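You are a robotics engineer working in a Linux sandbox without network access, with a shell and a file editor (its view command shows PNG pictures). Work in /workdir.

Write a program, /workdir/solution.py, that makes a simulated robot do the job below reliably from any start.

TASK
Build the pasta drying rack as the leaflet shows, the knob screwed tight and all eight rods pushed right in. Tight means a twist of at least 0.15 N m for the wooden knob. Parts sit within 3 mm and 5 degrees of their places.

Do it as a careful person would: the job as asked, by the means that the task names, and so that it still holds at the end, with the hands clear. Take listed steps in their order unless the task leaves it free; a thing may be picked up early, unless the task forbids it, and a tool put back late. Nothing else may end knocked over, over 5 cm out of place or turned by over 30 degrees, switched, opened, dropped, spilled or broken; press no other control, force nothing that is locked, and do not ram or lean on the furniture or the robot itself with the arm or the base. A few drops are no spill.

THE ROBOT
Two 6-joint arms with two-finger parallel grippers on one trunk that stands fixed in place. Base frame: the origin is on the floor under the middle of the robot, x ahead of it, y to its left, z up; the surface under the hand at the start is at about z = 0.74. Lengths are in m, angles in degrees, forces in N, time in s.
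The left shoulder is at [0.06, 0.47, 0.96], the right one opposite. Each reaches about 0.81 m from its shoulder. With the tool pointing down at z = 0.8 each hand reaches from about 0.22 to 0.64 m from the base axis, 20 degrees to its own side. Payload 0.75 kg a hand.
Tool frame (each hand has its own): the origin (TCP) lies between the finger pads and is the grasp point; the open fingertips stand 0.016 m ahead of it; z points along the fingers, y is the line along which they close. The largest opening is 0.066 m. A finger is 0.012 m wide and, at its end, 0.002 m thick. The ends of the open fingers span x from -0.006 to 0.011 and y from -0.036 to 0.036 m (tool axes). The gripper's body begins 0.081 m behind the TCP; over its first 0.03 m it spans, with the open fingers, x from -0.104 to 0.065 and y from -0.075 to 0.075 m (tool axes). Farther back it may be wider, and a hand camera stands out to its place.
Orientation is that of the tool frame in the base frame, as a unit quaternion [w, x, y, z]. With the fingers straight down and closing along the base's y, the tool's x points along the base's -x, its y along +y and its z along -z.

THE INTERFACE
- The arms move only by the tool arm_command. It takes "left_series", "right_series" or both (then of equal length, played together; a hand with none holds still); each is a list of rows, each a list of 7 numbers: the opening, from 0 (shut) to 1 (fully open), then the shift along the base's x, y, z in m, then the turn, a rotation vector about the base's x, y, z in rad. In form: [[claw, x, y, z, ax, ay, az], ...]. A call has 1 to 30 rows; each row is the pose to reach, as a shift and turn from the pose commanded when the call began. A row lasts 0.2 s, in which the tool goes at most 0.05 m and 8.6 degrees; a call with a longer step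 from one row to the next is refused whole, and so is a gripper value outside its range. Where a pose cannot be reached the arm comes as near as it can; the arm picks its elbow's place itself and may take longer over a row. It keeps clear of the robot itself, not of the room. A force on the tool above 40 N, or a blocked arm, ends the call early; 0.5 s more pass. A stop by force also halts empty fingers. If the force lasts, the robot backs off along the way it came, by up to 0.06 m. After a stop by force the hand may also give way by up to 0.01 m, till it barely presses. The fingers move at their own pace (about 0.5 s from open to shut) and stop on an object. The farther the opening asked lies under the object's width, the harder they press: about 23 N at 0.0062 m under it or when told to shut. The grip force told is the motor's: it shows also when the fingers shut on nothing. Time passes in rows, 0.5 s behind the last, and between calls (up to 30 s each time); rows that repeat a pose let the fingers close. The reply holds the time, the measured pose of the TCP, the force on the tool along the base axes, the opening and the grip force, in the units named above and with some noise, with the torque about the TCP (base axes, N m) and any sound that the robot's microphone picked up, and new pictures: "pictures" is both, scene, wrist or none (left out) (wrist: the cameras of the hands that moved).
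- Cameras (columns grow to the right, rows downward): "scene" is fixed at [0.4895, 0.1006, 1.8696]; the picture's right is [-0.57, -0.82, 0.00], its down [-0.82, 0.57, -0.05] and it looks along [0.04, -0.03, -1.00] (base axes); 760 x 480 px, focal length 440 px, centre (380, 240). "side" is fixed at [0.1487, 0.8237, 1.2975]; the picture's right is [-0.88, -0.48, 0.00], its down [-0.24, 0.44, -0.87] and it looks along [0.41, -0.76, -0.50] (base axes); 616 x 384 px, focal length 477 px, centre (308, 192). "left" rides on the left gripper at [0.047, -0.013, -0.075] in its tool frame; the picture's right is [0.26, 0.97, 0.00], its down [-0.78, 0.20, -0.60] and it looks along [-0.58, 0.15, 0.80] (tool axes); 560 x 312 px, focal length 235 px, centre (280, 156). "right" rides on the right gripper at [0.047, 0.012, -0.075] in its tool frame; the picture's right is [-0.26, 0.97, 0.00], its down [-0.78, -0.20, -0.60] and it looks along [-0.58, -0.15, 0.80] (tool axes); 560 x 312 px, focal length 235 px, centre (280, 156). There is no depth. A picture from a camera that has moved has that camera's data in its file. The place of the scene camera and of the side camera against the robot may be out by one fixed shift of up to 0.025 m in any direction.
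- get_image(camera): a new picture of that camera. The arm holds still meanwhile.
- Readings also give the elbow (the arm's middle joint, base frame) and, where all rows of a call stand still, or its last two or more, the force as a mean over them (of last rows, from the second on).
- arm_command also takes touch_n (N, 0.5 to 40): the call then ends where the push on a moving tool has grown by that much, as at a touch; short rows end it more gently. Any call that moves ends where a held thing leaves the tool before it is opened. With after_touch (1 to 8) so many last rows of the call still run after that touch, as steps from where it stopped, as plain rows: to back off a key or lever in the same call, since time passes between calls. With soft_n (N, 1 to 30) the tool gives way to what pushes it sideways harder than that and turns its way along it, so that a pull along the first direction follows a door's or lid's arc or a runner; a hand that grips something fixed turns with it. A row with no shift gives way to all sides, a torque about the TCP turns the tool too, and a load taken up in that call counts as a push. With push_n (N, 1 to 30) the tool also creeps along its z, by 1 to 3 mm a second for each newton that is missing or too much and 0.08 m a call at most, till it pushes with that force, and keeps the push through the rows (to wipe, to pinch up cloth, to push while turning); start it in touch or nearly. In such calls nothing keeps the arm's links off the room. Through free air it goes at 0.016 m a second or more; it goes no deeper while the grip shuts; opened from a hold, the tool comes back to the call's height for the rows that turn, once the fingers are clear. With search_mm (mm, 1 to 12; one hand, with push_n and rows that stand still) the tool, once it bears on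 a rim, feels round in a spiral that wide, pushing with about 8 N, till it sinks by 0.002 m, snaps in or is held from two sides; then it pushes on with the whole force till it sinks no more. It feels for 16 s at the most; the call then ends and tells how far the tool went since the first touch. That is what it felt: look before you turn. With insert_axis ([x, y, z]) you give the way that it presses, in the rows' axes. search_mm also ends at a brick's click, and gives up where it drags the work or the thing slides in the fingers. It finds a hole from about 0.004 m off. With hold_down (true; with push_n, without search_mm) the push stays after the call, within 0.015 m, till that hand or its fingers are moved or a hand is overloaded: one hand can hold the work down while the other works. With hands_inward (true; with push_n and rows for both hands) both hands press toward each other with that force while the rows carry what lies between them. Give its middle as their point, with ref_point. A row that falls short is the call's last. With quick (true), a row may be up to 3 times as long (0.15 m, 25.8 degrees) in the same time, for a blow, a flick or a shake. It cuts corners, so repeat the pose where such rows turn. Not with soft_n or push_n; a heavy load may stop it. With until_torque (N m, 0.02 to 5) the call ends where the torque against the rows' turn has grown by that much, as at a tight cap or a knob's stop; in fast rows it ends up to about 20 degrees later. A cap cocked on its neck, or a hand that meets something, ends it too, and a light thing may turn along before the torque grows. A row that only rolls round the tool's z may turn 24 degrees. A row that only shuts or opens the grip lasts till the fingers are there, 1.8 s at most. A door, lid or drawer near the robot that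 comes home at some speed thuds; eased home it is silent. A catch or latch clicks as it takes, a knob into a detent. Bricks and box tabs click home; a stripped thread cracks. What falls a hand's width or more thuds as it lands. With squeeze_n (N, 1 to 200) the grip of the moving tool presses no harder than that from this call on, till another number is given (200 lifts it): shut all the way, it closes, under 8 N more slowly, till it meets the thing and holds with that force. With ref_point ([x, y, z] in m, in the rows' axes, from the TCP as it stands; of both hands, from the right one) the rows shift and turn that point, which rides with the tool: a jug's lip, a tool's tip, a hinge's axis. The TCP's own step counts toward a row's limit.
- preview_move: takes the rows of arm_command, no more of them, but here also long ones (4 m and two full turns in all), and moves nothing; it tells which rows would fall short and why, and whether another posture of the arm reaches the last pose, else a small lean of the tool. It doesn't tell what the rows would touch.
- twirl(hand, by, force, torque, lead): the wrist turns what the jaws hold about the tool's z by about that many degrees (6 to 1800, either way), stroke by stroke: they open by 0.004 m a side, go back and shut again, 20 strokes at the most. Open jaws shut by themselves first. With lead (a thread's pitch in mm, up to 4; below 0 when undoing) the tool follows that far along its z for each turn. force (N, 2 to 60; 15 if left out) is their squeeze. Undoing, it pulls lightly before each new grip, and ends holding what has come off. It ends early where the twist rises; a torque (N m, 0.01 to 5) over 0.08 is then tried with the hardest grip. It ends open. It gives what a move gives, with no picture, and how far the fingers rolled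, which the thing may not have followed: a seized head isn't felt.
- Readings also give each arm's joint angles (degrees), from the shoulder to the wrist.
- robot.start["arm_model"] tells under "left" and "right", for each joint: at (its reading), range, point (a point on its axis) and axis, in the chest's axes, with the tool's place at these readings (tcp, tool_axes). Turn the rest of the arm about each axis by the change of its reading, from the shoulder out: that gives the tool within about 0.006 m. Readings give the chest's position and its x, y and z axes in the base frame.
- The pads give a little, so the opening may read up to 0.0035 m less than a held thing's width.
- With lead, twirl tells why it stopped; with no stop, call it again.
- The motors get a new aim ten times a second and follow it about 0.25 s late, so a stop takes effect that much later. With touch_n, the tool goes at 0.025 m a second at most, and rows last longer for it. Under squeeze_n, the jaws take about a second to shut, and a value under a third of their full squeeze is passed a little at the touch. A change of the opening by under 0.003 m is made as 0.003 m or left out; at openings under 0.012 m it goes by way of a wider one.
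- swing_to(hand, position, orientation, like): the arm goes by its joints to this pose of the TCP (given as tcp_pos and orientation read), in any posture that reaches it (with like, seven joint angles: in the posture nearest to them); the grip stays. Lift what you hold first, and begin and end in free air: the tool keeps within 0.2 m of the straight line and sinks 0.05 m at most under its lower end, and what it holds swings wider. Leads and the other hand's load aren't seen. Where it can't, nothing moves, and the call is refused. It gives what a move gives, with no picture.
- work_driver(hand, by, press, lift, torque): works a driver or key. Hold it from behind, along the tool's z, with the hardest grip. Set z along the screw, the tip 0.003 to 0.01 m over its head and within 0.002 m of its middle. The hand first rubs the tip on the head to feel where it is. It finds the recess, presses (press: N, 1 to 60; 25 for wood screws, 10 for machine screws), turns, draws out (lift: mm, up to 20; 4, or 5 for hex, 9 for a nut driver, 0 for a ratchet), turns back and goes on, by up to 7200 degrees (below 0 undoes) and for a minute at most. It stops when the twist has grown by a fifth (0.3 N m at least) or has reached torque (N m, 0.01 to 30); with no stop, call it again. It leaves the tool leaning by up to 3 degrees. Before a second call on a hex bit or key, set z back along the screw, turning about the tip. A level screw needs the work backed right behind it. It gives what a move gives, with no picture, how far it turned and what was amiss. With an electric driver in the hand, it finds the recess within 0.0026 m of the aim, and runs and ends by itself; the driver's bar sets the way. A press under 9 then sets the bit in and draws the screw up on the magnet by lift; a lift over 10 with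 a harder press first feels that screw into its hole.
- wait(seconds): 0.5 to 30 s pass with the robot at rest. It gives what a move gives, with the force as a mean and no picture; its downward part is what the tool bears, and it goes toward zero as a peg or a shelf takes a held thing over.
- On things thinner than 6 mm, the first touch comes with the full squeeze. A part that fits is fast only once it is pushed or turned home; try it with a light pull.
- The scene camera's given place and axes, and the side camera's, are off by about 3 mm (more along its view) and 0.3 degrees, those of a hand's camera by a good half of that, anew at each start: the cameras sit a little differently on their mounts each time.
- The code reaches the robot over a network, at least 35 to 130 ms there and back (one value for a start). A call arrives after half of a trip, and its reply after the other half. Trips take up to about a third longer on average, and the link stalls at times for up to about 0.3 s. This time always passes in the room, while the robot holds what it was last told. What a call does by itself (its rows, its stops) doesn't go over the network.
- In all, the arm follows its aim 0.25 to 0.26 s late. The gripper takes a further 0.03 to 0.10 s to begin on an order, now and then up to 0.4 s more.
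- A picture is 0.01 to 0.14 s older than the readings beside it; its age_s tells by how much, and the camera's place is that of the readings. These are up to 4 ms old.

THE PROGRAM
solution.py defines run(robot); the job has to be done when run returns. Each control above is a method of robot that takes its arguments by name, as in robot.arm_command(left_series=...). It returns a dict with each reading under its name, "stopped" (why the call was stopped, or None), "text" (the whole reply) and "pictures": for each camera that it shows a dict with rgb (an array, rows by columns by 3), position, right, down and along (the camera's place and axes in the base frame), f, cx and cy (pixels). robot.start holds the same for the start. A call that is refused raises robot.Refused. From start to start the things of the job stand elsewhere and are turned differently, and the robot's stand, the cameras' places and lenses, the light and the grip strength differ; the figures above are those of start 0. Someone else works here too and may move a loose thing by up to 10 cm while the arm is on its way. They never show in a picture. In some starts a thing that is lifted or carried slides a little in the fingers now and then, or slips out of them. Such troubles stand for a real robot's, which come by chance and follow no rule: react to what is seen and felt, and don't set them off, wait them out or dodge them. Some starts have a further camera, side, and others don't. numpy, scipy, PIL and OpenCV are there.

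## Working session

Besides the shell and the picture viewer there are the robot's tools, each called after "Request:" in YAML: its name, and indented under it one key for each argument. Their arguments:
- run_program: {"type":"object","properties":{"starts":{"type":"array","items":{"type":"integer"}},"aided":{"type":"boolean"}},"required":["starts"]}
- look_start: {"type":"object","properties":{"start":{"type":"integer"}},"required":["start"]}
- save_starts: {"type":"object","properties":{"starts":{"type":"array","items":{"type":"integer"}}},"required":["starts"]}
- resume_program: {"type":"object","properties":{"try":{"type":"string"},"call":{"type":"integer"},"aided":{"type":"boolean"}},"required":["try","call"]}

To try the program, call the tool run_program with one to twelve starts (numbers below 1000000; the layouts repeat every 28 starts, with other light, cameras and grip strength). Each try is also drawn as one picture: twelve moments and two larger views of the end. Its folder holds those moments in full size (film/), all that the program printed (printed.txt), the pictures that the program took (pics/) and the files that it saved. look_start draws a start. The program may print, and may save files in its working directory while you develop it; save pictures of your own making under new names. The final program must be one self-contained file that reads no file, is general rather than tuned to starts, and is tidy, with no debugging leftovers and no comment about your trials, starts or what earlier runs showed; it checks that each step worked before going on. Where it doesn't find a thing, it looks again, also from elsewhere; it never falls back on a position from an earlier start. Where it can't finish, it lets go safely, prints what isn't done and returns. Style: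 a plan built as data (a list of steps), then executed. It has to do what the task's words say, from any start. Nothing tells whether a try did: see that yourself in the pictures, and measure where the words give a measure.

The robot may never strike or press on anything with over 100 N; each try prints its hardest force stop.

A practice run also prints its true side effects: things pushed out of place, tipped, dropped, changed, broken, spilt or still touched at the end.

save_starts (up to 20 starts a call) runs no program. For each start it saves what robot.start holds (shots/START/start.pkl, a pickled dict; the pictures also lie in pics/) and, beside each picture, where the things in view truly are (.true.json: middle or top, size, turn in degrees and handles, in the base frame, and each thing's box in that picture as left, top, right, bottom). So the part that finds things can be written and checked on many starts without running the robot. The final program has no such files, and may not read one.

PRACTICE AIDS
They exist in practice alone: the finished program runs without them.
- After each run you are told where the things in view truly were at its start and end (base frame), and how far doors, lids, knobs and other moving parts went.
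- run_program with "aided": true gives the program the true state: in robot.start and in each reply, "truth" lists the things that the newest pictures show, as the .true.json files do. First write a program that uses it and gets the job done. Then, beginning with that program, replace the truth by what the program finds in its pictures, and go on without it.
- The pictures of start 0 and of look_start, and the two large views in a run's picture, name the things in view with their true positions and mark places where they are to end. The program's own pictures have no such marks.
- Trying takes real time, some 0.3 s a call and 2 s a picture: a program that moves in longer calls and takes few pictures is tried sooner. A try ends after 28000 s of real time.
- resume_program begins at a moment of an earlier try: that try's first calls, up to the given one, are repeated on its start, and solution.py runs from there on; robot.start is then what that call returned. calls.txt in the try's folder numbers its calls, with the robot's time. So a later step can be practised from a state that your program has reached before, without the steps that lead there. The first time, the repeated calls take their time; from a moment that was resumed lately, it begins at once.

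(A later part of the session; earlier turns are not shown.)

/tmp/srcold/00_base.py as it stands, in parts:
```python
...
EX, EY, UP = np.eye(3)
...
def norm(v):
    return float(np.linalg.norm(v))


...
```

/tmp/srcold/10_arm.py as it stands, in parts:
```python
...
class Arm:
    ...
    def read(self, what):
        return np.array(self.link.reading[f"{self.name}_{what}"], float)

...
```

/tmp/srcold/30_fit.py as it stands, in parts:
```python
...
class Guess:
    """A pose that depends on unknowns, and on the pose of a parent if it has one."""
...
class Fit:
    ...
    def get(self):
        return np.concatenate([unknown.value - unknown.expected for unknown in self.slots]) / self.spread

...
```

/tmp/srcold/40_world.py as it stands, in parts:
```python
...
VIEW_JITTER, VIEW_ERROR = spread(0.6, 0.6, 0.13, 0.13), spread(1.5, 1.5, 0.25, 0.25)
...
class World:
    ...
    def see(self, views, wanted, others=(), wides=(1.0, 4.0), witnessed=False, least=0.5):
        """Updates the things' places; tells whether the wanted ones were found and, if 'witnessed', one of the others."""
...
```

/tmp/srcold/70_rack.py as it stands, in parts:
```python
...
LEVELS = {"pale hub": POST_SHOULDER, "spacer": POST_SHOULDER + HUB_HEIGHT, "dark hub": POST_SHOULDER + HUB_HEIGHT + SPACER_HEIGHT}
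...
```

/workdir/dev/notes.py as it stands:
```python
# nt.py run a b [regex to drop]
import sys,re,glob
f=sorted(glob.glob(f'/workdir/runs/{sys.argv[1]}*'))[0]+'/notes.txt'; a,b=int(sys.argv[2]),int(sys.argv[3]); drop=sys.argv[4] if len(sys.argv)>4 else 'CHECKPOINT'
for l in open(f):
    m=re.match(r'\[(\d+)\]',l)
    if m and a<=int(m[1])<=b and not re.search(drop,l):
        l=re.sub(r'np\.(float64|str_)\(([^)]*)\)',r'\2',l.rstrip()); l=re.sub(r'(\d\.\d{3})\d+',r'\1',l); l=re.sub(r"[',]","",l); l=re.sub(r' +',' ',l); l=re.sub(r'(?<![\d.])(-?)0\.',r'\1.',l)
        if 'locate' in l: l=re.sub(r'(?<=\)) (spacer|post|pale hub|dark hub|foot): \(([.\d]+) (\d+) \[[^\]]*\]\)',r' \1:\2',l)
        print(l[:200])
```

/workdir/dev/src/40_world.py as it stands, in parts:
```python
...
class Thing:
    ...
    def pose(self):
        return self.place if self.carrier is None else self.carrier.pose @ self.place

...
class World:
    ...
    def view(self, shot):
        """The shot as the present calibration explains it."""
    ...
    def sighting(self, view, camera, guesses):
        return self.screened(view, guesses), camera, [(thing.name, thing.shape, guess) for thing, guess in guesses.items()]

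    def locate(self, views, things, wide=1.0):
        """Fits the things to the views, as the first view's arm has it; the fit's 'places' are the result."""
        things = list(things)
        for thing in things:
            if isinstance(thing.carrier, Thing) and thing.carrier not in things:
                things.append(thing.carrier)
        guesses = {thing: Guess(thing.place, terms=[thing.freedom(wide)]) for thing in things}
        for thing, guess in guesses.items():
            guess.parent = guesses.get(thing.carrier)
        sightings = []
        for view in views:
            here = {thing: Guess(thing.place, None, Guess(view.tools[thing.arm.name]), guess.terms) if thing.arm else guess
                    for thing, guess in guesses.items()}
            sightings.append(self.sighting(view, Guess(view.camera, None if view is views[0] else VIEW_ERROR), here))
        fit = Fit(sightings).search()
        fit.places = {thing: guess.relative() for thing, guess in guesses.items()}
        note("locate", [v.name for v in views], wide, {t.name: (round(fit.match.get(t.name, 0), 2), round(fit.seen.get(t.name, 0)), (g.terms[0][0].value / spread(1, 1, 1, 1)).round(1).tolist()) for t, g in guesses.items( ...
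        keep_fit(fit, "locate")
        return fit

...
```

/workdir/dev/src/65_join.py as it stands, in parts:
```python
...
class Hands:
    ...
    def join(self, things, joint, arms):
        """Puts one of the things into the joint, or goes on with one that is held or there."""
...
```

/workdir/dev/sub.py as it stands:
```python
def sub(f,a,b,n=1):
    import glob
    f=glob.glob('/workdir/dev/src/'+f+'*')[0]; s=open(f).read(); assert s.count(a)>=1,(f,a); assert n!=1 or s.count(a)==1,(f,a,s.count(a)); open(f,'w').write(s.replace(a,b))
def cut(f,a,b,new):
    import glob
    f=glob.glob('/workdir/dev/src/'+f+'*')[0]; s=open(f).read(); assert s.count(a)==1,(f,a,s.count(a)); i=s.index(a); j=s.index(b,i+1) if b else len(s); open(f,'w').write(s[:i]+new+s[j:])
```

```bash
cd /workdir; grep -E '^\[(8[1-5][0-9])\] locate' runs/036_start244/notes.txt | sed -E "s/np\.float64\(([^)]*)\)/\1/g; s/[',]//g; s/(spacer|pale hub|dark hub|post): \([^)]*\)//g" | cut -c1-200; cat dev/armerr.py; cat /tmp/wider.txt
```

```text
[810] locate [left] 1.0 {rod 3: (0.73 31 [-0.2 -0.7 0.7 0.0 -0.1 0.2])}
[816] locate [left right] 1 {rod 3: (0.68 83 [0.3 -0.1 -0.8 0.0 -3.8 -0.1])     foot: (0.75 117 [1.2 -3.1 -0.8 -0.1 0.2 -0.1])}
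[819] locate [left right] 1 {rod 3: (0.72 87 [-0.3 0.0 0.3 0.0 0.0 -0.1])     foot: (0.65 98 [-0.9 -0.4 -0.2 -0.0 -0.1 -0.0])}
[828] locate [left right] 1 {rod 3: (0.66 87 [-0.5 0.1 0.2 -0.0 0.3 -0.1])     foot: (0.7 112 [-0.1 -0.2 0.0 -0.1 0.2 -0.0])}
[828] locate [left right] 4 {rod 3: (0.66 85 [-0.0 0.0 -0.2 -0.0 0.3 -0.1])     foot: (0.69 112 [-0.1 -0.3 -0.1 -0.1 0.0 0.0])}
[828] locate [left right] 9 {rod 3: (0.63 80 [-0.6 -0.0 -0.1 0.0 -1.6 0.3])     foot: (0.7 114 [-0.2 -0.4 -0.3 -0.1 -0.0 0.0])}
[836] locate [left right] 1 {rod 3: (0.73 94 [0.9 -0.1 -0.4 0.0 -0.3 0.0])     foot: (0.69 111 [0.1 0.2 -0.3 0.0 0.1 -0.0])}
[842] locate [left right] 2.0 {rod 3: (0.69 86 [0.0 -0.0 0.0 0.0 -0.5 0.4])     foot: (0.77 105 [0.9 -1.2 0.4 0.3 -0.1 0.2])}
[845] locate [left right] 1 {rod 3: (0.64 80 [1.6 0.1 0.1 0.0 -0.0 0.0])     foot: (0.66 104 [-0.7 1.0 -0.2 -0.1 -0.1 -0.1])}
[845] locate [left right] 4 {rod 3: (0.67 83 [2.6 0.3 1.0 0.0 -1.6 0.3])     foot: (0.67 105 [-0.6 1.1 -0.1 -0.1 -0.1 -0.1])}
[845] locate [left right] 9 {rod 3: (0.69 85 [3.1 0.2 0.7 0.0 -1.6 0.3])     foot: (0.66 104 [-0.7 1.1 -0.4 -0.1 -0.0 -0.1])}
[848] locate [left right] 1 {rod 3: (0.7 89 [-0.4 -0.0 -0.1 -0.0 0.4 -0.2])     foot: (0.71 99 [0.5 0.2 0.3 -0.0 0.1 0.1])}
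[853] locate [left right] 1 {rod 3: (0.69 88 [-0.1 0.1 0.1 0.0 -0.0 -0.1])     foot: (0.7 112 [-0.2 -0.5 -0.1 -0.0 0.1 -0.1])}
[856] locate [left right] 2.0 {rod 3: (0.69 89 [0.0 -0.0 -0.0 0.0 0.1 -0.0])     foot: (0.79 105 [0.1 0.4 0.3 0.1 0.0 0.1])}
[859] locate [left right] 2.0 {rod 3: (0.67 85 [0.0 0.1 -0.0 0.0 -3.5 0.3])     foot: (0.74 100 [-0.5 -1.2 -0.1 0.3 0.2 -0.0])}
[859] locate [left right] 4.0 {rod 3: (0.62 79 [0.0 0.1 -0.0 0.0 -3.0 0.2])     foot: (0.76 101 [-0.3 -1.1 0.2 0.3 0.1 0.0])}
# armerr.py run... : error of the held rod (as placed at the pick) and of the hub at the first watch
exec(open('/workdir/dev/load.py').read())
def note(*a): pass
for r in sorted(glob.glob(f'/workdir/runs/{sys.argv[1]}*')):
    S=pickle.load(open(r+'/states.pkl','rb')); L=pickle.load(open(r+'/log.pkl','rb')); out=[]
    for c,s in S.items():
        if not (s['tag'].startswith('rod') and s['tag'].endswith('picked')): continue
        W=restore(Lk(L[0][2]),{**s,'call':c}); rod=W.things[s['tag'][:-7]]
        for n,k,x in L[:c+1]: W.link.reading.update(x)
        e0=truth_of(W,rod.name); e0=(rod.pose.p-e0[0])*1e3 if e0 else np.full(3,np.nan)
        i=next(i for i in range(c+1,len(L)-1) if L[i][0]=='get_image' and L[i+1][0]=='get_image')
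        for n,k,x in L[c:i+1]: W.link.reading.update(x)
        t=truth_of(W,rod.name); h=truth_of(W,'dark hub')
        if not t or not h: continue
        e=(rod.pose.p-t[0])*1e3; eh=(W.things['dark hub'].pose((0,0,.013))-h[0])*1e3
        f=lambda v:','.join(f'{a:.0f}' for a in v)
        out.append(f"{rod.arm.name[0]}({f(e-eh)}|{e0[2]:.0f},{e[2]:.0f},{eh[2]:.0f})")
    print(r[-3:],' '.join(out),flush=True)
```

```bash
cd /workdir; cat > /tmp/a.py <<'EOF'
exec(open('/workdir/dev/load.py').read())
L=pickle.load(open('runs/036_start244/log.pkl','rb'))
np.set_printoptions(precision=1,suppress=True,linewidth=200)
for c in range(812,838):
    n,k,x=L[c]
    print(c,n,k.get('camera',len(k.get('left_series',[]))),x['time_s'],np.array(x['left_tcp_pos'])*1e3,np.array(x['left_joint angles']))
EOF
python3 /tmp/a.py; grep -E '^\[(819|828)\] locate' runs/036_start244/notes.txt | sed -E "s/np\.float64\(([^)]*)\)/\1/g; s/[',]//g" | cut -c1-400
```

```text
[819] locate [left right] 1 {rod 3: (0.72 87 [-0.3 0.0 0.3 0.0 0.0 -0.1]) dark hub: (0.61 76 [-0.2 -0.1 -0.3 0.1 -0.1 -0.1]) pale hub: (0.73 51 [0.1 -0.1 0.3 -0.4 0.6 -0.2]) spacer: (0.77 25 [-0.0 -0.0 0.4 -0.1 -0.1 0.7]) post: (0.89 96 [0.1 0.0 0.3 0.8 0.8 0.2]) foot: (0.65 98 [-0.9 -0.4 -0.2 -0.0 -0.1 -0.0])}
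[828] locate [left right] 1 {rod 3: (0.66 87 [-0.5 0.1 0.2 -0.0 0.3 -0.1]) dark hub: (0.57 76 [0.2 0.2 0.3 -0.1 0.3 0.1]) pale hub: (0.71 35 [-0.2 0.1 -0.2 0.5 -0.6 0.2]) spacer: (0.88 33 [0.1 0.0 -0.2 0.1 0.1 -0.8]) post: (0.87 106 [-0.0 0.0 -0.2 -0.9 -0.8 -0.3]) foot: (0.7 112 [-0.1 -0.2 0.0 -0.1 0.2 -0.0])}
[828] locate [left right] 4 {rod 3: (0.66 85 [-0.0 0.0 -0.2 -0.0 0.3 -0.1]) dark hub: (0.58 76 [0.2 0.2 1.0 -0.0 0.1 0.4]) pale hub: (0.71 35 [-0.2 0.1 0.2 0.5 -0.6 0.1]) spacer: (0.88 33 [0.1 0.0 0.3 0.1 0.2 -0.8]) post: (0.87 107 [-0.0 -0.0 -0.3 -1.1 -1.0 -0.1]) foot: (0.69 112 [-0.1 -0.3 -0.1 -0.1 0.0 0.0])}
[828] locate [left right] 9 {rod 3: (0.63 80 [-0.6 -0.0 -0.1 0.0 -1.6 0.3]) dark hub: (0.53 64 [0.0 0.1 1.2 -0.1 -0.1 -0.0]) pale hub: (0.71 37 [-0.0 -0.1 1.1 0.1 0.2 -0.2]) spacer: (0.81 28 [-0.0 -0.1 1.3 0.1 0.1 -0.2]) post: (0.87 110 [-0.0 0.0 -0.3 -0.2 -0.2 -0.1]) foot: (0.7 114 [-0.2 -0.4 -0.3 -0.1 -0.0 0.0])}Traceback (most recent call last):
  File "/tmp/a.py", line 6, in <module>
    print(c,n,k.get('camera',len(k.get('left_series',[]))),x['time_s'],np.array(x['left_tcp_pos'])*1e3,np.array(x['left_joint angles']))
                                                           ~^^^^^^^^^^
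KeyError: 'time_s'
```

```bash
cd /workdir; sed -n 1,30p dev/fits.py; python3 dev/fits.py 036_start244 2 1.3 819 828 2>&1 | tail -3
```

```text
# fits.py run cols scale [tag | call numbers]
from load import *
F=pickle.load(open(rundir(sys.argv[1])+'/fits.pkl','rb')); sel=sys.argv[4:]; sc=float(sys.argv[3])
sheet([cv2.resize(cv2.imdecode(np.frombuffer(b,np.uint8),1),None,fx=sc,fy=sc,interpolation=cv2.INTER_AREA) for c,t,b in F if not sel or t in sel or str(c) in sel],int(sys.argv[2]))
```

```bash
cd /workdir; cat dev/src/30_fit.py
```

```text
# ---------------------------------------------------------------- fitting shapes to pictures

TINTING = np.array([[1 / 3, 1, 0], [1 / 3, -1, 1], [1 / 3, 0, -1]], np.float32)


class Unknown:
    """Numbers to be found, each with the spread that is expected of it."""

    def __init__(self, spread):
        self.spread = np.maximum(np.array(spread, float), 1e-7)
        self.value = np.zeros(len(self.spread))
        self.expected = np.zeros(len(self.spread))
        self.doubt = np.diag(self.spread ** 2)


def spread(across, along, tip, spin):
    """Spread of a pose: shifts across and along its z in mm, turns across and about its z in degrees."""
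    return np.r_[np.array([across, across, along]) / 1000, np.array([tip, tip, spin]) * DEG]


def carried(offset):
    """Turns a small step of a pose into the step of what is fixed to it at this offset."""
    return np.block([[offset.R.T, -offset.R.T @ skew(offset.p)], [np.zeros((3, 3)), offset.R.T]])


class Guess:
    """A pose that depends on unknowns, and on the pose of a parent if it has one."""

    def __init__(self, base, own=None, parent=None, terms=()):
        self.base, self.parent = base, parent
        self.own = None if own is None else Unknown(own)
        self.terms = list(terms) + ([] if own is None else [(self.own, np.eye(6))])

    def relative(self):
        return self.base.nudged(sum((M @ unknown.value for unknown, M in self.terms), np.zeros(6)))

    def pose(self):
        return self.relative() if self.parent is None else self.parent.pose() @ self.relative()

    def dependence(self):
        if self.parent is None:
            return self.terms
        return self.terms + [(unknown, carried(self.relative()) @ M) for unknown, M in self.parent.dependence()]


def hidden(eye, points, solids):
    """Which points lie behind or in one of the boxes."""
    blocked = np.zeros(len(points), bool)
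    for at, half in solids:
        start, way = at.local(eye), (points - eye) @ at.R
        way = np.where(np.abs(way) < 1e-9, 1e-9, way)
        near, far = (0.0003 - half - start) / way, (half - 0.0003 - start) / way
        enter, leave = np.minimum(near, far).max(1), np.maximum(near, far).min(1)
        blocked |= (enter < leave) & (enter < 1) & (enter > 0)
    return blocked


class View:
    """One picture and the pose of its camera."""

    def __init__(self, picture, camera):
        self.image = cv2.GaussianBlur(picture["rgb"].astype(np.float32), (0, 0), 0.7)
        self.f = picture["f"]
        self.centre = np.array([picture["cx"], picture["cy"]]) - 0.5
        self.camera = camera
        self.clear = np.zeros(self.image.shape[:2], np.uint8)
        self.clear[3:-3, 3:-3] = 1
        self.solids, self.hands, self.maps = [], {}, {}
        dx, dy = (cv2.Sobel(self.image, cv2.CV_32F, *order, scale=0.125) for order in ((1, 0), (0, 1)))
        self.tensor = [cv2.GaussianBlur((a * b).sum(2), (0, 0), 0.8) for a, b in ((dx, dx), (dx, dy), (dy, dy))]
        self.grain = max(2.0, 1.3 * float(np.sqrt(np.median(self.tensor[0] + self.tensor[2]))))

    def project(self, points, camera=None):
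        seen = (camera or self.camera).local(points)
        return seen[..., :2] / np.maximum(seen[..., 2:], 1e-3) * self.f + self.centre

    def shows(self, pixels):
        rows, columns = self.clear.shape
        return self.clear[np.clip(pixels[..., 1] + 0.5, 0, rows - 1).astype(int),
                          np.clip(pixels[..., 0] + 0.5, 0, columns - 1).astype(int)] > 0

    def mask_fingers(self, tool, opening):
        covered = np.zeros_like(self.clear)
        for hull, side in itertools.product(FINGER_HULLS, (1, -1)):
            pixels = self.project(tool((hull + opening / 2 * EY) * (1, side, 1)))
            cv2.fillConvexPoly(covered, cv2.convexHull(np.round(pixels).astype(np.int32)), 1)
        self.clear &= 1 - cv2.dilate(covered, np.ones((5, 5), np.uint8))

    def edge_map(self, reach):
        """For eight directions, how near each pixel is to an edge across that direction."""
        if reach not in self.maps:
            xx, xy, yy = self.tensor
            layers = []
            for angle in np.arange(8) * np.pi / 8:
                lead = np.maximum(np.cos(2 * angle) * (xx - yy) + np.sin(2 * angle) * 2 * xy - 0.6 * (xx + yy), 0) * 2.5
                layer = (lead / (lead + (2 * self.grain) ** 2) * self.clear).astype(np.float32)
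                if reach > 1:
                    layer = cv2.dilate(cv2.blur(layer, (3, 3)), np.ones((reach | 1, reach | 1), np.uint8))
                    layer = cv2.GaussianBlur(layer, (0, 0), reach / 2.5)
                layer = np.where(self.clear > 0, layer, 0.6 * layer + 0.15)
                layers.append(layer.astype(np.float16))
            self.maps[reach] = np.array(layers)
        return self.maps[reach]

    def find_edges(self, pixels, normals, reach):
        """How far along each normal the likeliest edge lies, and how clear it is."""
        steps = np.arange(-reach - 1, reach + 1.01, 0.5)
        along = normals[:, ::-1] * (1, -1)
        profile = 0
        for offset in (-1.5, 0, 1.5):
            grid = ((pixels + offset * along)[:, None] + normals[:, None] * steps[:, None]).astype(np.float32)
            profile = profile + cv2.remap(self.image, grid[..., 0], grid[..., 1], cv2.INTER_LINEAR,
                                          borderMode=cv2.BORDER_REPLICATE) / 3
        slope = np.linalg.norm(profile[:, 2:] - profile[:, :-2], axis=2)
        before, here, after = slope[:, :-2], slope[:, 1:-1], slope[:, 2:]
        clarity = here ** 2 / (here ** 2 + (1.5 * self.grain) ** 2) * ((here >= before) & (here > after))
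        k = (clarity * here ** 0.25 * np.exp(-0.5 * (steps[2:-2] / (0.6 * reach)) ** 2)).argmax(1)
        pick = np.arange(len(k)), k
        bend = np.minimum(before[pick] - 2 * here[pick] + after[pick], -1e-6)
        distance = steps[2:-2][k] + np.clip(0.25 * (before[pick] - after[pick]) / bend, -0.5, 0.5)
        return distance, clarity[pick] * self.shows(pixels + normals * distance[:, None])


def rod_evidence(view, pose, steps):
    """For each of the steps along a rod's axis, how much the view's edges and colours speak for the rod's being there."""
    axis = pose(np.outer(steps, UP))
    side = unit(np.cross(pose.R[:, 2], view.camera.p - axis))[:, None]
    angles = np.array([-90, 90, -40, -20, 0, 20, 40])[:, None] * DEG
    points = axis[:, None] + ROD_RADIUS * (np.cos(angles) * np.cross(side, pose.R[:, 2]) + np.sin(angles) * side)
    pixels = view.project(points).astype(np.float32)
    shown = view.shows(pixels) & (view.camera.local(points)[..., 2] > 0.015)
    shown &= ~hidden(view.camera.p, points.reshape(-1, 3), view.solids).reshape(shown.shape)
    along = np.gradient(pixels[:, 4], axis=0)
    distance, clarity = view.find_edges(pixels[:, :2].reshape(-1, 2), np.repeat(unit(along)[:, ::-1] * (1, -1), 2, 0), 2)
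    support = np.full(shown.shape, 0.4)
    support[:, :2] = (clarity * np.exp(-0.5 * distance ** 2)).reshape(-1, 2)
    colours = np.log(cv2.remap(view.image, pixels[..., 0], pixels[..., 1], cv2.INTER_LINEAR) + 8) @ TINTING
    for end, line in itertools.product((1, -1), range(2, 7)):
        sure, half = np.nonzero(shown[:, line] & (np.abs(steps) < 0.06))[0][::end][-20:], steps * end >= 0
        if len(sure) > 5:
            apart = (colours[half, line] - np.median(colours[sure, line], 0)) / (0.25, 0.05, 0.06)
            support[half, line] = np.exp(-0.5 * (apart ** 2).sum(1))
    return ((support - 0.4) * shown) @ np.repeat([1 / 2, 1 / 5], (2, 5)) * np.minimum(np.linalg.norm(along, axis=1), 1.5)


class Fit:
    """Finds the unknowns for which the shapes' edges lie on the pictures' edges.

    Each sighting is (view, guess of its camera, [(name, shape, guess of its pose), ...]).
    """

    def __init__(self, sightings):
        self.sightings = sightings
        self.slots, size = {}, 0
        for _, camera, bodies in sightings:
            for guess in [camera] + [body[2] for body in bodies]:
                for unknown, _ in guess.dependence():
                    if unknown not in self.slots:
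                        self.slots[unknown] = slice(size, size + len(unknown.spread))
                        size += len(unknown.spread)
        self.spread = np.concatenate([unknown.spread for unknown in self.slots])
        self.random = np.random.default_rng(0)
        self.match, self.seen, self.score = {}, {}, 0.0

    def get(self):
        return np.concatenate([unknown.value - unknown.expected for unknown in self.slots]) / self.spread

    def put(self, x):
        for unknown, slot in self.slots.items():
            unknown.value = unknown.expected + x[slot] * unknown.spread

    def samples(self, view, camera, bodies, gap):
        """Visible edge points: pixels, normals, their change with the unknowns, body names, points per edge."""
        eye = camera.pose()
        poses = [guess.pose() for _, _, guess in bodies]
        solids = view.solids + [(pose @ at, half) for pose, body in zip(poses, bodies) for at, half in body[1].solids]
        found = []
        for (name, shape, guess), pose in zip(bodies, poses):
            local, ways, counts = shape.outline(pose.local(eye.p), gap / view.f)
            points = pose(local)
            keep = (eye.local(points)[:, 2] > 0.015) & view.shows(view.project(points, eye))
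            keep[keep] = ~hidden(eye.p, points[keep], solids)
            local, ways, counts, seen = local[keep], ways[keep], counts[keep], eye.local(points[keep])
            lens = np.zeros((len(seen), 2, 3))
            lens[:, 0, 0] = lens[:, 1, 1] = 1
            lens[:, :, 2] = -seen[:, :2] / seen[:, 2:]
            lens *= view.f / seen[:, 2, None, None]
            moved = lens @ (eye.R.T @ pose.R)
            by_body = np.concatenate([moved, np.cross(local[:, None], moved)], 2)
            by_camera = -np.concatenate([lens, np.cross(seen[:, None], lens)], 2)
            J = np.zeros((len(seen), 2, len(self.spread)))
            for change, source in ((by_body, guess), (by_camera, camera)):
                for unknown, M in source.dependence():
                    J[..., self.slots[unknown]] += change @ (M * unknown.spread)
            normals = unit(np.einsum("nij,nj->ni", moved, ways))[:, ::-1] * (1, -1)
            found.append((view.project(points[keep], eye), normals, J, np.full(len(seen), name), counts))
        return [np.concatenate(column) for column in zip(*found)]

    def refine(self, reaches=(4, 3, 2, 2)):
        x = self.get()
        for reach in reaches:
            rows = []
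            for view, camera, bodies in self.sightings:
                pixels, normals, J, names, counts = self.samples(view, camera, bodies, 3)
                if len(pixels):
                    rows.append((*view.find_edges(pixels, normals, reach), np.einsum("ni,nij->nj", normals, J), names, counts))
            if not rows:
                self.match, self.seen, self.score = {}, {}, -np.inf
                return self
            distance, clarity, J, names, counts = (np.concatenate(column) for column in zip(*rows))
            step, width = np.zeros(len(x)), reach / 3.5
            for _ in range(6):
                weight = clarity ** 2 / (1 + ((distance - J @ step) / width) ** 2) ** 2 / (0.4 * width ** 2 + 0.02 * counts)
                H = J.T @ (J * weight[:, None]) + np.eye(len(x))
                step = np.linalg.solve(H, J.T @ (weight * distance) - x)
            x = x + step
            self.put(x)
        agree = clarity * np.exp(-0.5 * ((distance - J @ step) / 0.7) ** 2)
        self.match = {name: float(agree[names == name].mean()) for name in set(names)}
        self.seen = {name: float(agree[names == name].sum()) for name in set(names)}
        self.score = float((agree - 0.25).sum() - x @ x / 2)
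        doubt = np.linalg.inv(H) * np.outer(self.spread, self.spread)
        for unknown, slot in self.slots.items():
            unknown.doubt = doubt[slot, slot]
        return self

    def candidates(self, count):
        """A few different values of the unknowns that suit the pictures, by a narrowing random search."""
        x0 = self.get()
        parts = [(view, *self.samples(view, camera, bodies, 5)[:3]) for view, camera, bodies in self.sightings]
        parts = [part for part in parts if len(part[1])]
        if not parts:
            return []
        J = np.concatenate([np.einsum("ni,nij->nj", part[2], part[3]) for part in parts])
        gains, axes = np.linalg.eigh(J.T @ J / len(J))
        gains = np.sqrt(np.maximum(gains, 1e-9))
        swarm = self.random.normal(size=(2500, len(x0))) * self.random.uniform(0.3, 1.3, (2500, 1))
        for reach in [r for r in (16, 8, 4) if r < gains[-1]] + [4, 2, 2, 1]:
            score = -(swarm ** 2).sum(1) / 2
            for view, pixels, normals, slope in parts:
                layers = view.edge_map(reach)
                moved = pixels + 0.5 + ((swarm - x0) @ slope.reshape(-1, len(x0)).T).reshape(len(swarm), -1, 2)
                layer = np.round(np.arctan2(normals[:, 1], normals[:, 0]) / (np.pi / 8)).astype(int) % 8
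                score += layers[layer, np.clip(moved[..., 1], 0, layers.shape[1] - 1).astype(int),
                                np.clip(moved[..., 0], 0, layers.shape[2] - 1).astype(int)].sum(1, dtype=np.float32)
            swarm, best = swarm[np.argsort(-score)[:400]], []
            while len(swarm) and len(best) < 24:
                best.append(swarm[0])
                swarm = swarm[np.linalg.norm((swarm - swarm[0]) @ axes * gains, axis=1) > 0.6 * reach + 0.6]
            best = np.array(best)
            jitter = self.random.normal(size=(1200, len(x0))) * np.minimum(0.5, 0.4 * reach / gains) @ axes.T
            swarm = np.vstack([best, best[(len(best) * self.random.random(1200) ** 2).astype(int)] + jitter])
        return list(best[:count])

    def search(self, count=4):
        results = []
        for x in [self.get()] + self.candidates(count):
            self.put(x)
            results.append((self.refine((4, 2.5, 2)).score, self.get()))
        self.put(max(results, key=lambda result: result[0])[1])
        return self.refine((2, 2))
```

View /workdir/pics/m1.png

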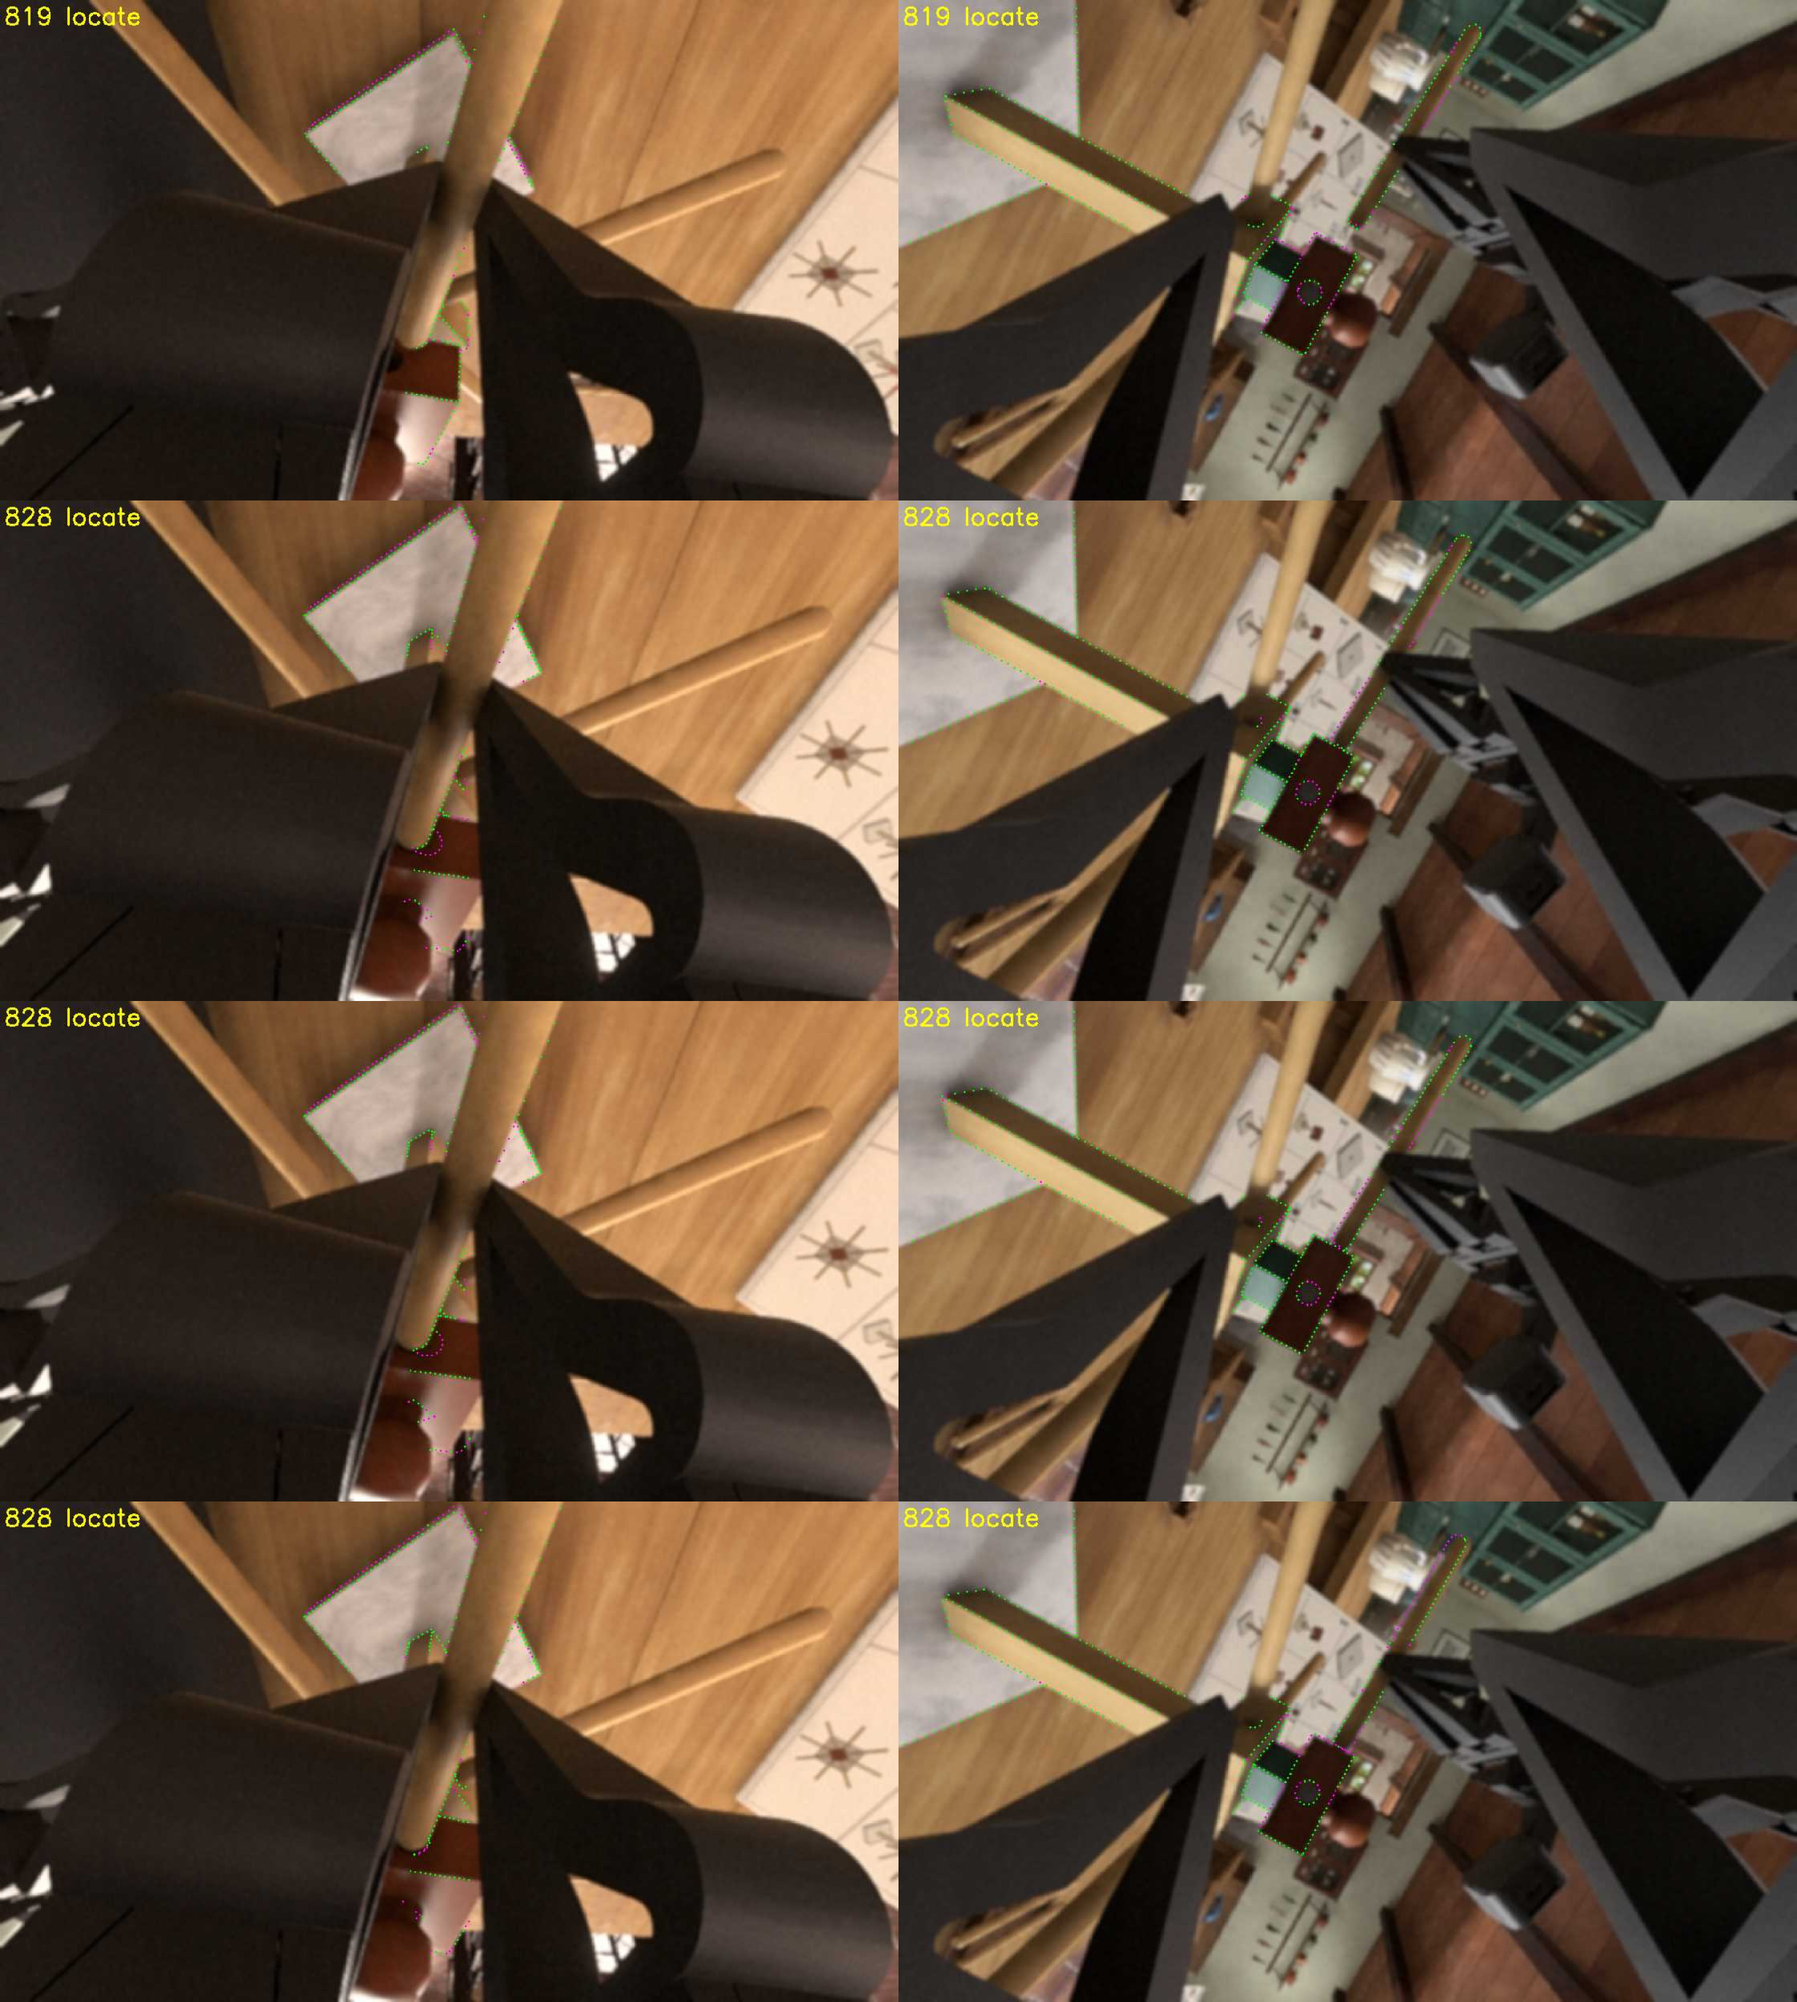

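```bash
cd /workdir; cat dev/replay.py dev/repsum.py dev/rep2.sh; cat /tmp/wider.txt
```

```text
# replay.py out part nparts variant runs... : refits the recorded looks of rod insertions and compares with the truth
import re,os
exec(open('/workdir/dev/load.py').read())
def note(*a): pass
def keep_fit(*a): pass
out,part,nparts,variant=sys.argv[1],int(sys.argv[2]),int(sys.argv[3]),sys.argv[4]
exec(open(variant).read() if os.path.exists(variant) else variant)
R=[]
for r in sorted(sum((glob.glob(f'/workdir/runs/{a}*') for a in sys.argv[5:]),[]))[part::nparts]:
    if not os.path.exists(r+'/log.pkl'): continue
    S=pickle.load(open(r+'/states.pkl','rb')); L=pickle.load(open(r+'/log.pkl','rb')); K={}; steps=[]
    for l in open(r+'/notes.txt'):
        m=re.match(r'\[(\d+)\] (misfit|enter|pushed|STEP|TROUBLE)',l)
        if m and m[2] in('STEP','TROUBLE'): steps.append((int(m[1]),l))
        elif m: K[int(m[1])]=m[2]
    for c,s in S.items():
        if not (s['tag'].startswith('rod') and s['tag'].endswith('picked')): continue
        if '245' in r and c>760: continue
        W=restore(Lk(L[0][2]),{**s,'call':c}); rod=W.things[s['tag'][:-7]]; arm=rod.arm
        title=[l for i,l in steps if i<=c and 'STEP' in l][-1]; hub=W.things['pale hub' if 'pale' in title else 'dark hub']
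        wit=[hub]+[W.things[n] for n in LEVELS if n!=hub.name]
        end=min([i for i,l in steps if i>c]+[len(L)]); j=0; first=True
        for i in [i for i in sorted(K) if c<i<end][:7]:
            if L[i][0]!='get_image' or L[i-1][0]!='get_image': continue
            views=[]
            for k in (i-1,i):
                for n,_,x in L[j:k+1]: W.link.reading.update(x)
                j=k+1; cam=L[k][1]['camera']; views.append(W.view(Shot(W,cam,dec(L[k][2]['pictures'][cam]))))
                if k==i-1: T1=list(W.link.reading['truth'])
            if arm.opening>.02 or views[0].name!=arm.name: break
            W.link.reading['truth']=T1+list(W.link.reading['truth'])
            rod.entered=K[i]!='misfit'; t0=time.process_time()
            ok=W.see(views,[rod],wit,(1,4,9) if K[i]=='misfit' else (2.,4.),witnessed=True)
            if ok and first: W.find_ends(views,rod)
            first=False; t,h=truth_of(W,rod.name),truth_of(W,hub.name)
            if t and h:
                d=np.array(t[0])-h[0]; a=rz(t[1]*DEG)[:,1]; a=a*np.sign(a@d); m=unit(rod.pose.R[:,2]*(1,1,0)); m=m*np.sign(m@a)
                e=(rod.pose.p-.085*m-hub.pose((0,0,.013))-d+.085*a)*1e3
                R.append((r[-12:],c,i,K[i],ok,e@a,e@np.cross(UP,a),e[2],time.process_time()-t0))
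            for k in (i-1,i): [p.pop('rgb',0) for p in L[k][2]['pictures'].values()]
    pickle.dump(R,open(f'/tmp/{out}_{part}.pkl','wb'))
import pickle,glob,sys,numpy as np
for n in sys.argv[1:]:
    R=sorted(sum((pickle.load(open(f,'rb')) for f in glob.glob(f'/tmp/{n}_*.pkl')),[])); R=[r for r in R if abs(r[6])<15 or abs(r[7])>3]; E=np.array([r[4:] for r in R],float); z=abs(E[:,3])
    print(n,len(R),'unseen',int((E[:,0]==0).sum()),'along>3:',int((abs(E[:,1])>3).sum()),'z>1.5:',int((z>1.5).sum()),'z>2.5:',int((z>2.5).sum()),'z>4:',int((z>4).sum()),'med',np.median(abs(E[:,1:4]),0).round(2),'cpu',E[:,4].mean().round(2))
    B={}
    for r in R:
        if abs(r[7])>2.5 or abs(r[5])>4: B.setdefault((r[0][-3:],r[1]),[]).append(f'{r[5]:.0f},{r[7]:.0f}')
    print('   ','; '.join(f'{k[0]}@{k[1]} x{len(v)} {v[-1]}' for k,v in B.items()))
#!/bin/bash
# rep2.sh name variant runs...
n=$1; v=$2; shift 2; export OMP_NUM_THREADS=1; cd /workdir
python3 dev/replay.py $n 0 2 "$v" "$@" & python3 dev/replay.py $n 1 2 "$v" "$@"; wait; python3 dev/repsum.py $n
```

```bash
cd /workdir; sleep 200; cat /tmp/wider.txt | cut -c1-600; python3 - <<'EOF'
import re
s=open('dev/replay.py').read()
s=s.replace("wit=[hub]+[W.things[n] for n in LEVELS if n!=hub.name]","wit=[hub]+[W.things[n] for n in [*LEVELS,*EXTRA] if n!=hub.name]; earlier=[]")
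s=s.replace("exec(open(variant)","EXTRA=[]; KEEP=0\nexec(open(variant)")
s=s.replace("ok=W.see(views,[rod],wit,(1,4,9) if K[i]=='misfit' else (2.,4.),witnessed=True)","""if K[i]!='misfit': earlier=[]
            ok=W.see(views+earlier[:KEEP],[rod],wit,(1,4,9) if K[i]=='misfit' else (2.,4.),witnessed=True)
            if K[i]=='misfit': earlier.append(views[0])""")
s=s.replace("e@np.cross(UP,a),e[2],time.process_time()-t0))","e@np.cross(UP,a),e[2],time.process_time()-t0,(rod.pose.p-hub.pose((0,0,.013))-d)@np.cross(UP,m)*1e3))")
open('dev/replay.py','w').write(s)
s=open('dev/repsum.py').read()
s+='''    if E.shape[1]>5:
        G={}
        for r in R: G.setdefault((r[0][-3:],r[1]),[]).append(r[9])
        sp={k:np.ptp(v) for k,v in G.items()}; dv=np.concatenate([abs(np.array(v)-np.median(v)) for v in G.values()])
        print('    side: med',np.median(abs(E[:,5])).round(2),'>3:',int((abs(E[:,5])>3).sum()),'dev>1:',int((dv>1).sum()),'dev>2:',int((dv>2).sum()),'ptp>2.5:',' '.join(f'{k[0]}@{k[1]}:{v:.0f}' for k,v in sp.items() if v>2.5))
'''
open('dev/repsum.py','w').write(s)
EOF
ps aux | grep replay | wc -l
```

```text
wider 525 unseen 0 along>3: 22 z>1.5: 23 z>2.5: 4 z>4: 1 med [0.71 1.71 0.43] cpu 1.15
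    236@653 x4 6,0; 237@464 x1 4,0; 239@589 x1 5,1; 241@691 x1 4,1; 242@745 x1 -4,1; 244@933 x1 2,3; 244@1437 x3 -2,5; 245@710 x5 -5,1; 246@591 x1 6,2
1
```

```bash
cd /workdir/dev; cat > /tmp/e2.py <<'EOF'
from sub import *
sub('40', '''            sightings.append(self.sighting(view, Guess(view.camera, None if view is views[0] else VIEW_ERROR), here))
''', '''            near = view.name == views[0].name and norm(view.camera.p - views[0].camera.p) < 0.05
            error = None if view is views[0] else VIEW_JITTER if near else VIEW_ERROR
            sightings.append(self.sighting(view, Guess(view.camera, error), here))
''')
EOF
PYTHONPATH=. python3 /tmp/e2.py; cd ..; (bash dev/rep2.sh base 'pass' 036; bash dev/rep2.sh knob 'EXTRA=["knob"]' 036; bash dev/rep2.sh keep 'EXTRA=["knob"];KEEP=1' 036) > /tmp/exp1.txt 2>&1 &
python3 dev/notes.py 036_start242 740 1100 'CHECKPOINT|locate|review|ends|settle|misfit|enter|pushed|vantage' | cut -c1-190 | tail -42
```

```text
[743] closed rod 6 10.5 31.7 [ .72 1.1 -.01] ([.451 -.292 .76] -98.0 90)
[966] TROUBLE the right hand cannot reach there
[990] TROUBLE the rod 6 is not in its place
[998] search scene [(rod 1.69 [.422 -.063 .746])]
[998] search scene [(rod 1.45 [.338 -.087 .746])]
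[998] search scene [(rod 1.45 [.49 .121 .746])]
[1000] search right [(rod 1.18 [.383 -.029 .746])]
[1000] fetch rod 5 .9 right [ -7.74 -. -27.01] 10
[1008] closed rod 5 10.5 32.2 [-1.55 .01 .69] ([.445 -.33 .76] -99.0 90)
[1056] gauge rod 5 .48 2.29 104.2
[1056] gauge rod 5 .48 2.29 104.2
[1056] shortfall rod 5 [5.15 .28 1.06] False ([.241 .03 .938] 117.0 87) ([.329 .073 .99] -18.0 0)
[1063] TROUBLE the rod 5 is not where it was
[1085] TROUBLE the rod 5 is not in its place
[1093] search scene [(rod 1.6 [.239 -.199 .746])]
[1093] search scene [(rod 1.18 [.724 .235 .746])]
[1093] search scene [(rod 1.08 [.299 .191 .746])]
[1095] search right [(rod 1.45 [.242 -.2 .746])]
[1095] fetch rod 1 .3 left [ -8.16 . -23.55] 10
```

```bash
cd /workdir; python3 dev/notes.py 036_start242 1096 3000 'CHECKPOINT|locate|review|ends|settle|misfit|enter|pushed|vantage|gauge|search' | cut -c1-190 | tail -42; ls runs/036_start242
```

```text
[1103] closed rod 1 10.5 31.9 [1.24 .14 .46] ([.46 .391 .76] -101.0 90)
[1141] shortfall rod 1 [3.84 .19 2.32] True ([.298 -.021 .987] -20.0 92) ([.329 .072 .99] -18.0 0)
[1147] shortfall rod 1 [-.18 .13 2.38] True ([.298 -.021 .987] -20.0 92) ([.329 .072 .99] -18.0 0)
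[1147] STEP push rod 3 into the dark hub 2194.1 356
[1147] shift rod 6
[1147] TROUBLE the rod 6 is out of reach
[1154] shift rod 5
[1154] TROUBLE the rod 5 is out of reach
[1159] shift rod 5
[1159] TROUBLE the rod 5 is out of reach
[1164] shift rod 5
[1164] TROUBLE the rod 5 is out of reach
[1169] shift rod 6
[1169] TROUBLE the rod 6 is out of reach
[1174] shift rod 6
[1174] TROUBLE the rod 6 is out of reach
[1174] real 3156 cpu 365 sim 2230.7
calls.txt
film
film.png
fits.pkl
log.pkl
notes.txt
pics
printed.txt
servo.pkl
solution.py
states.pkl
```

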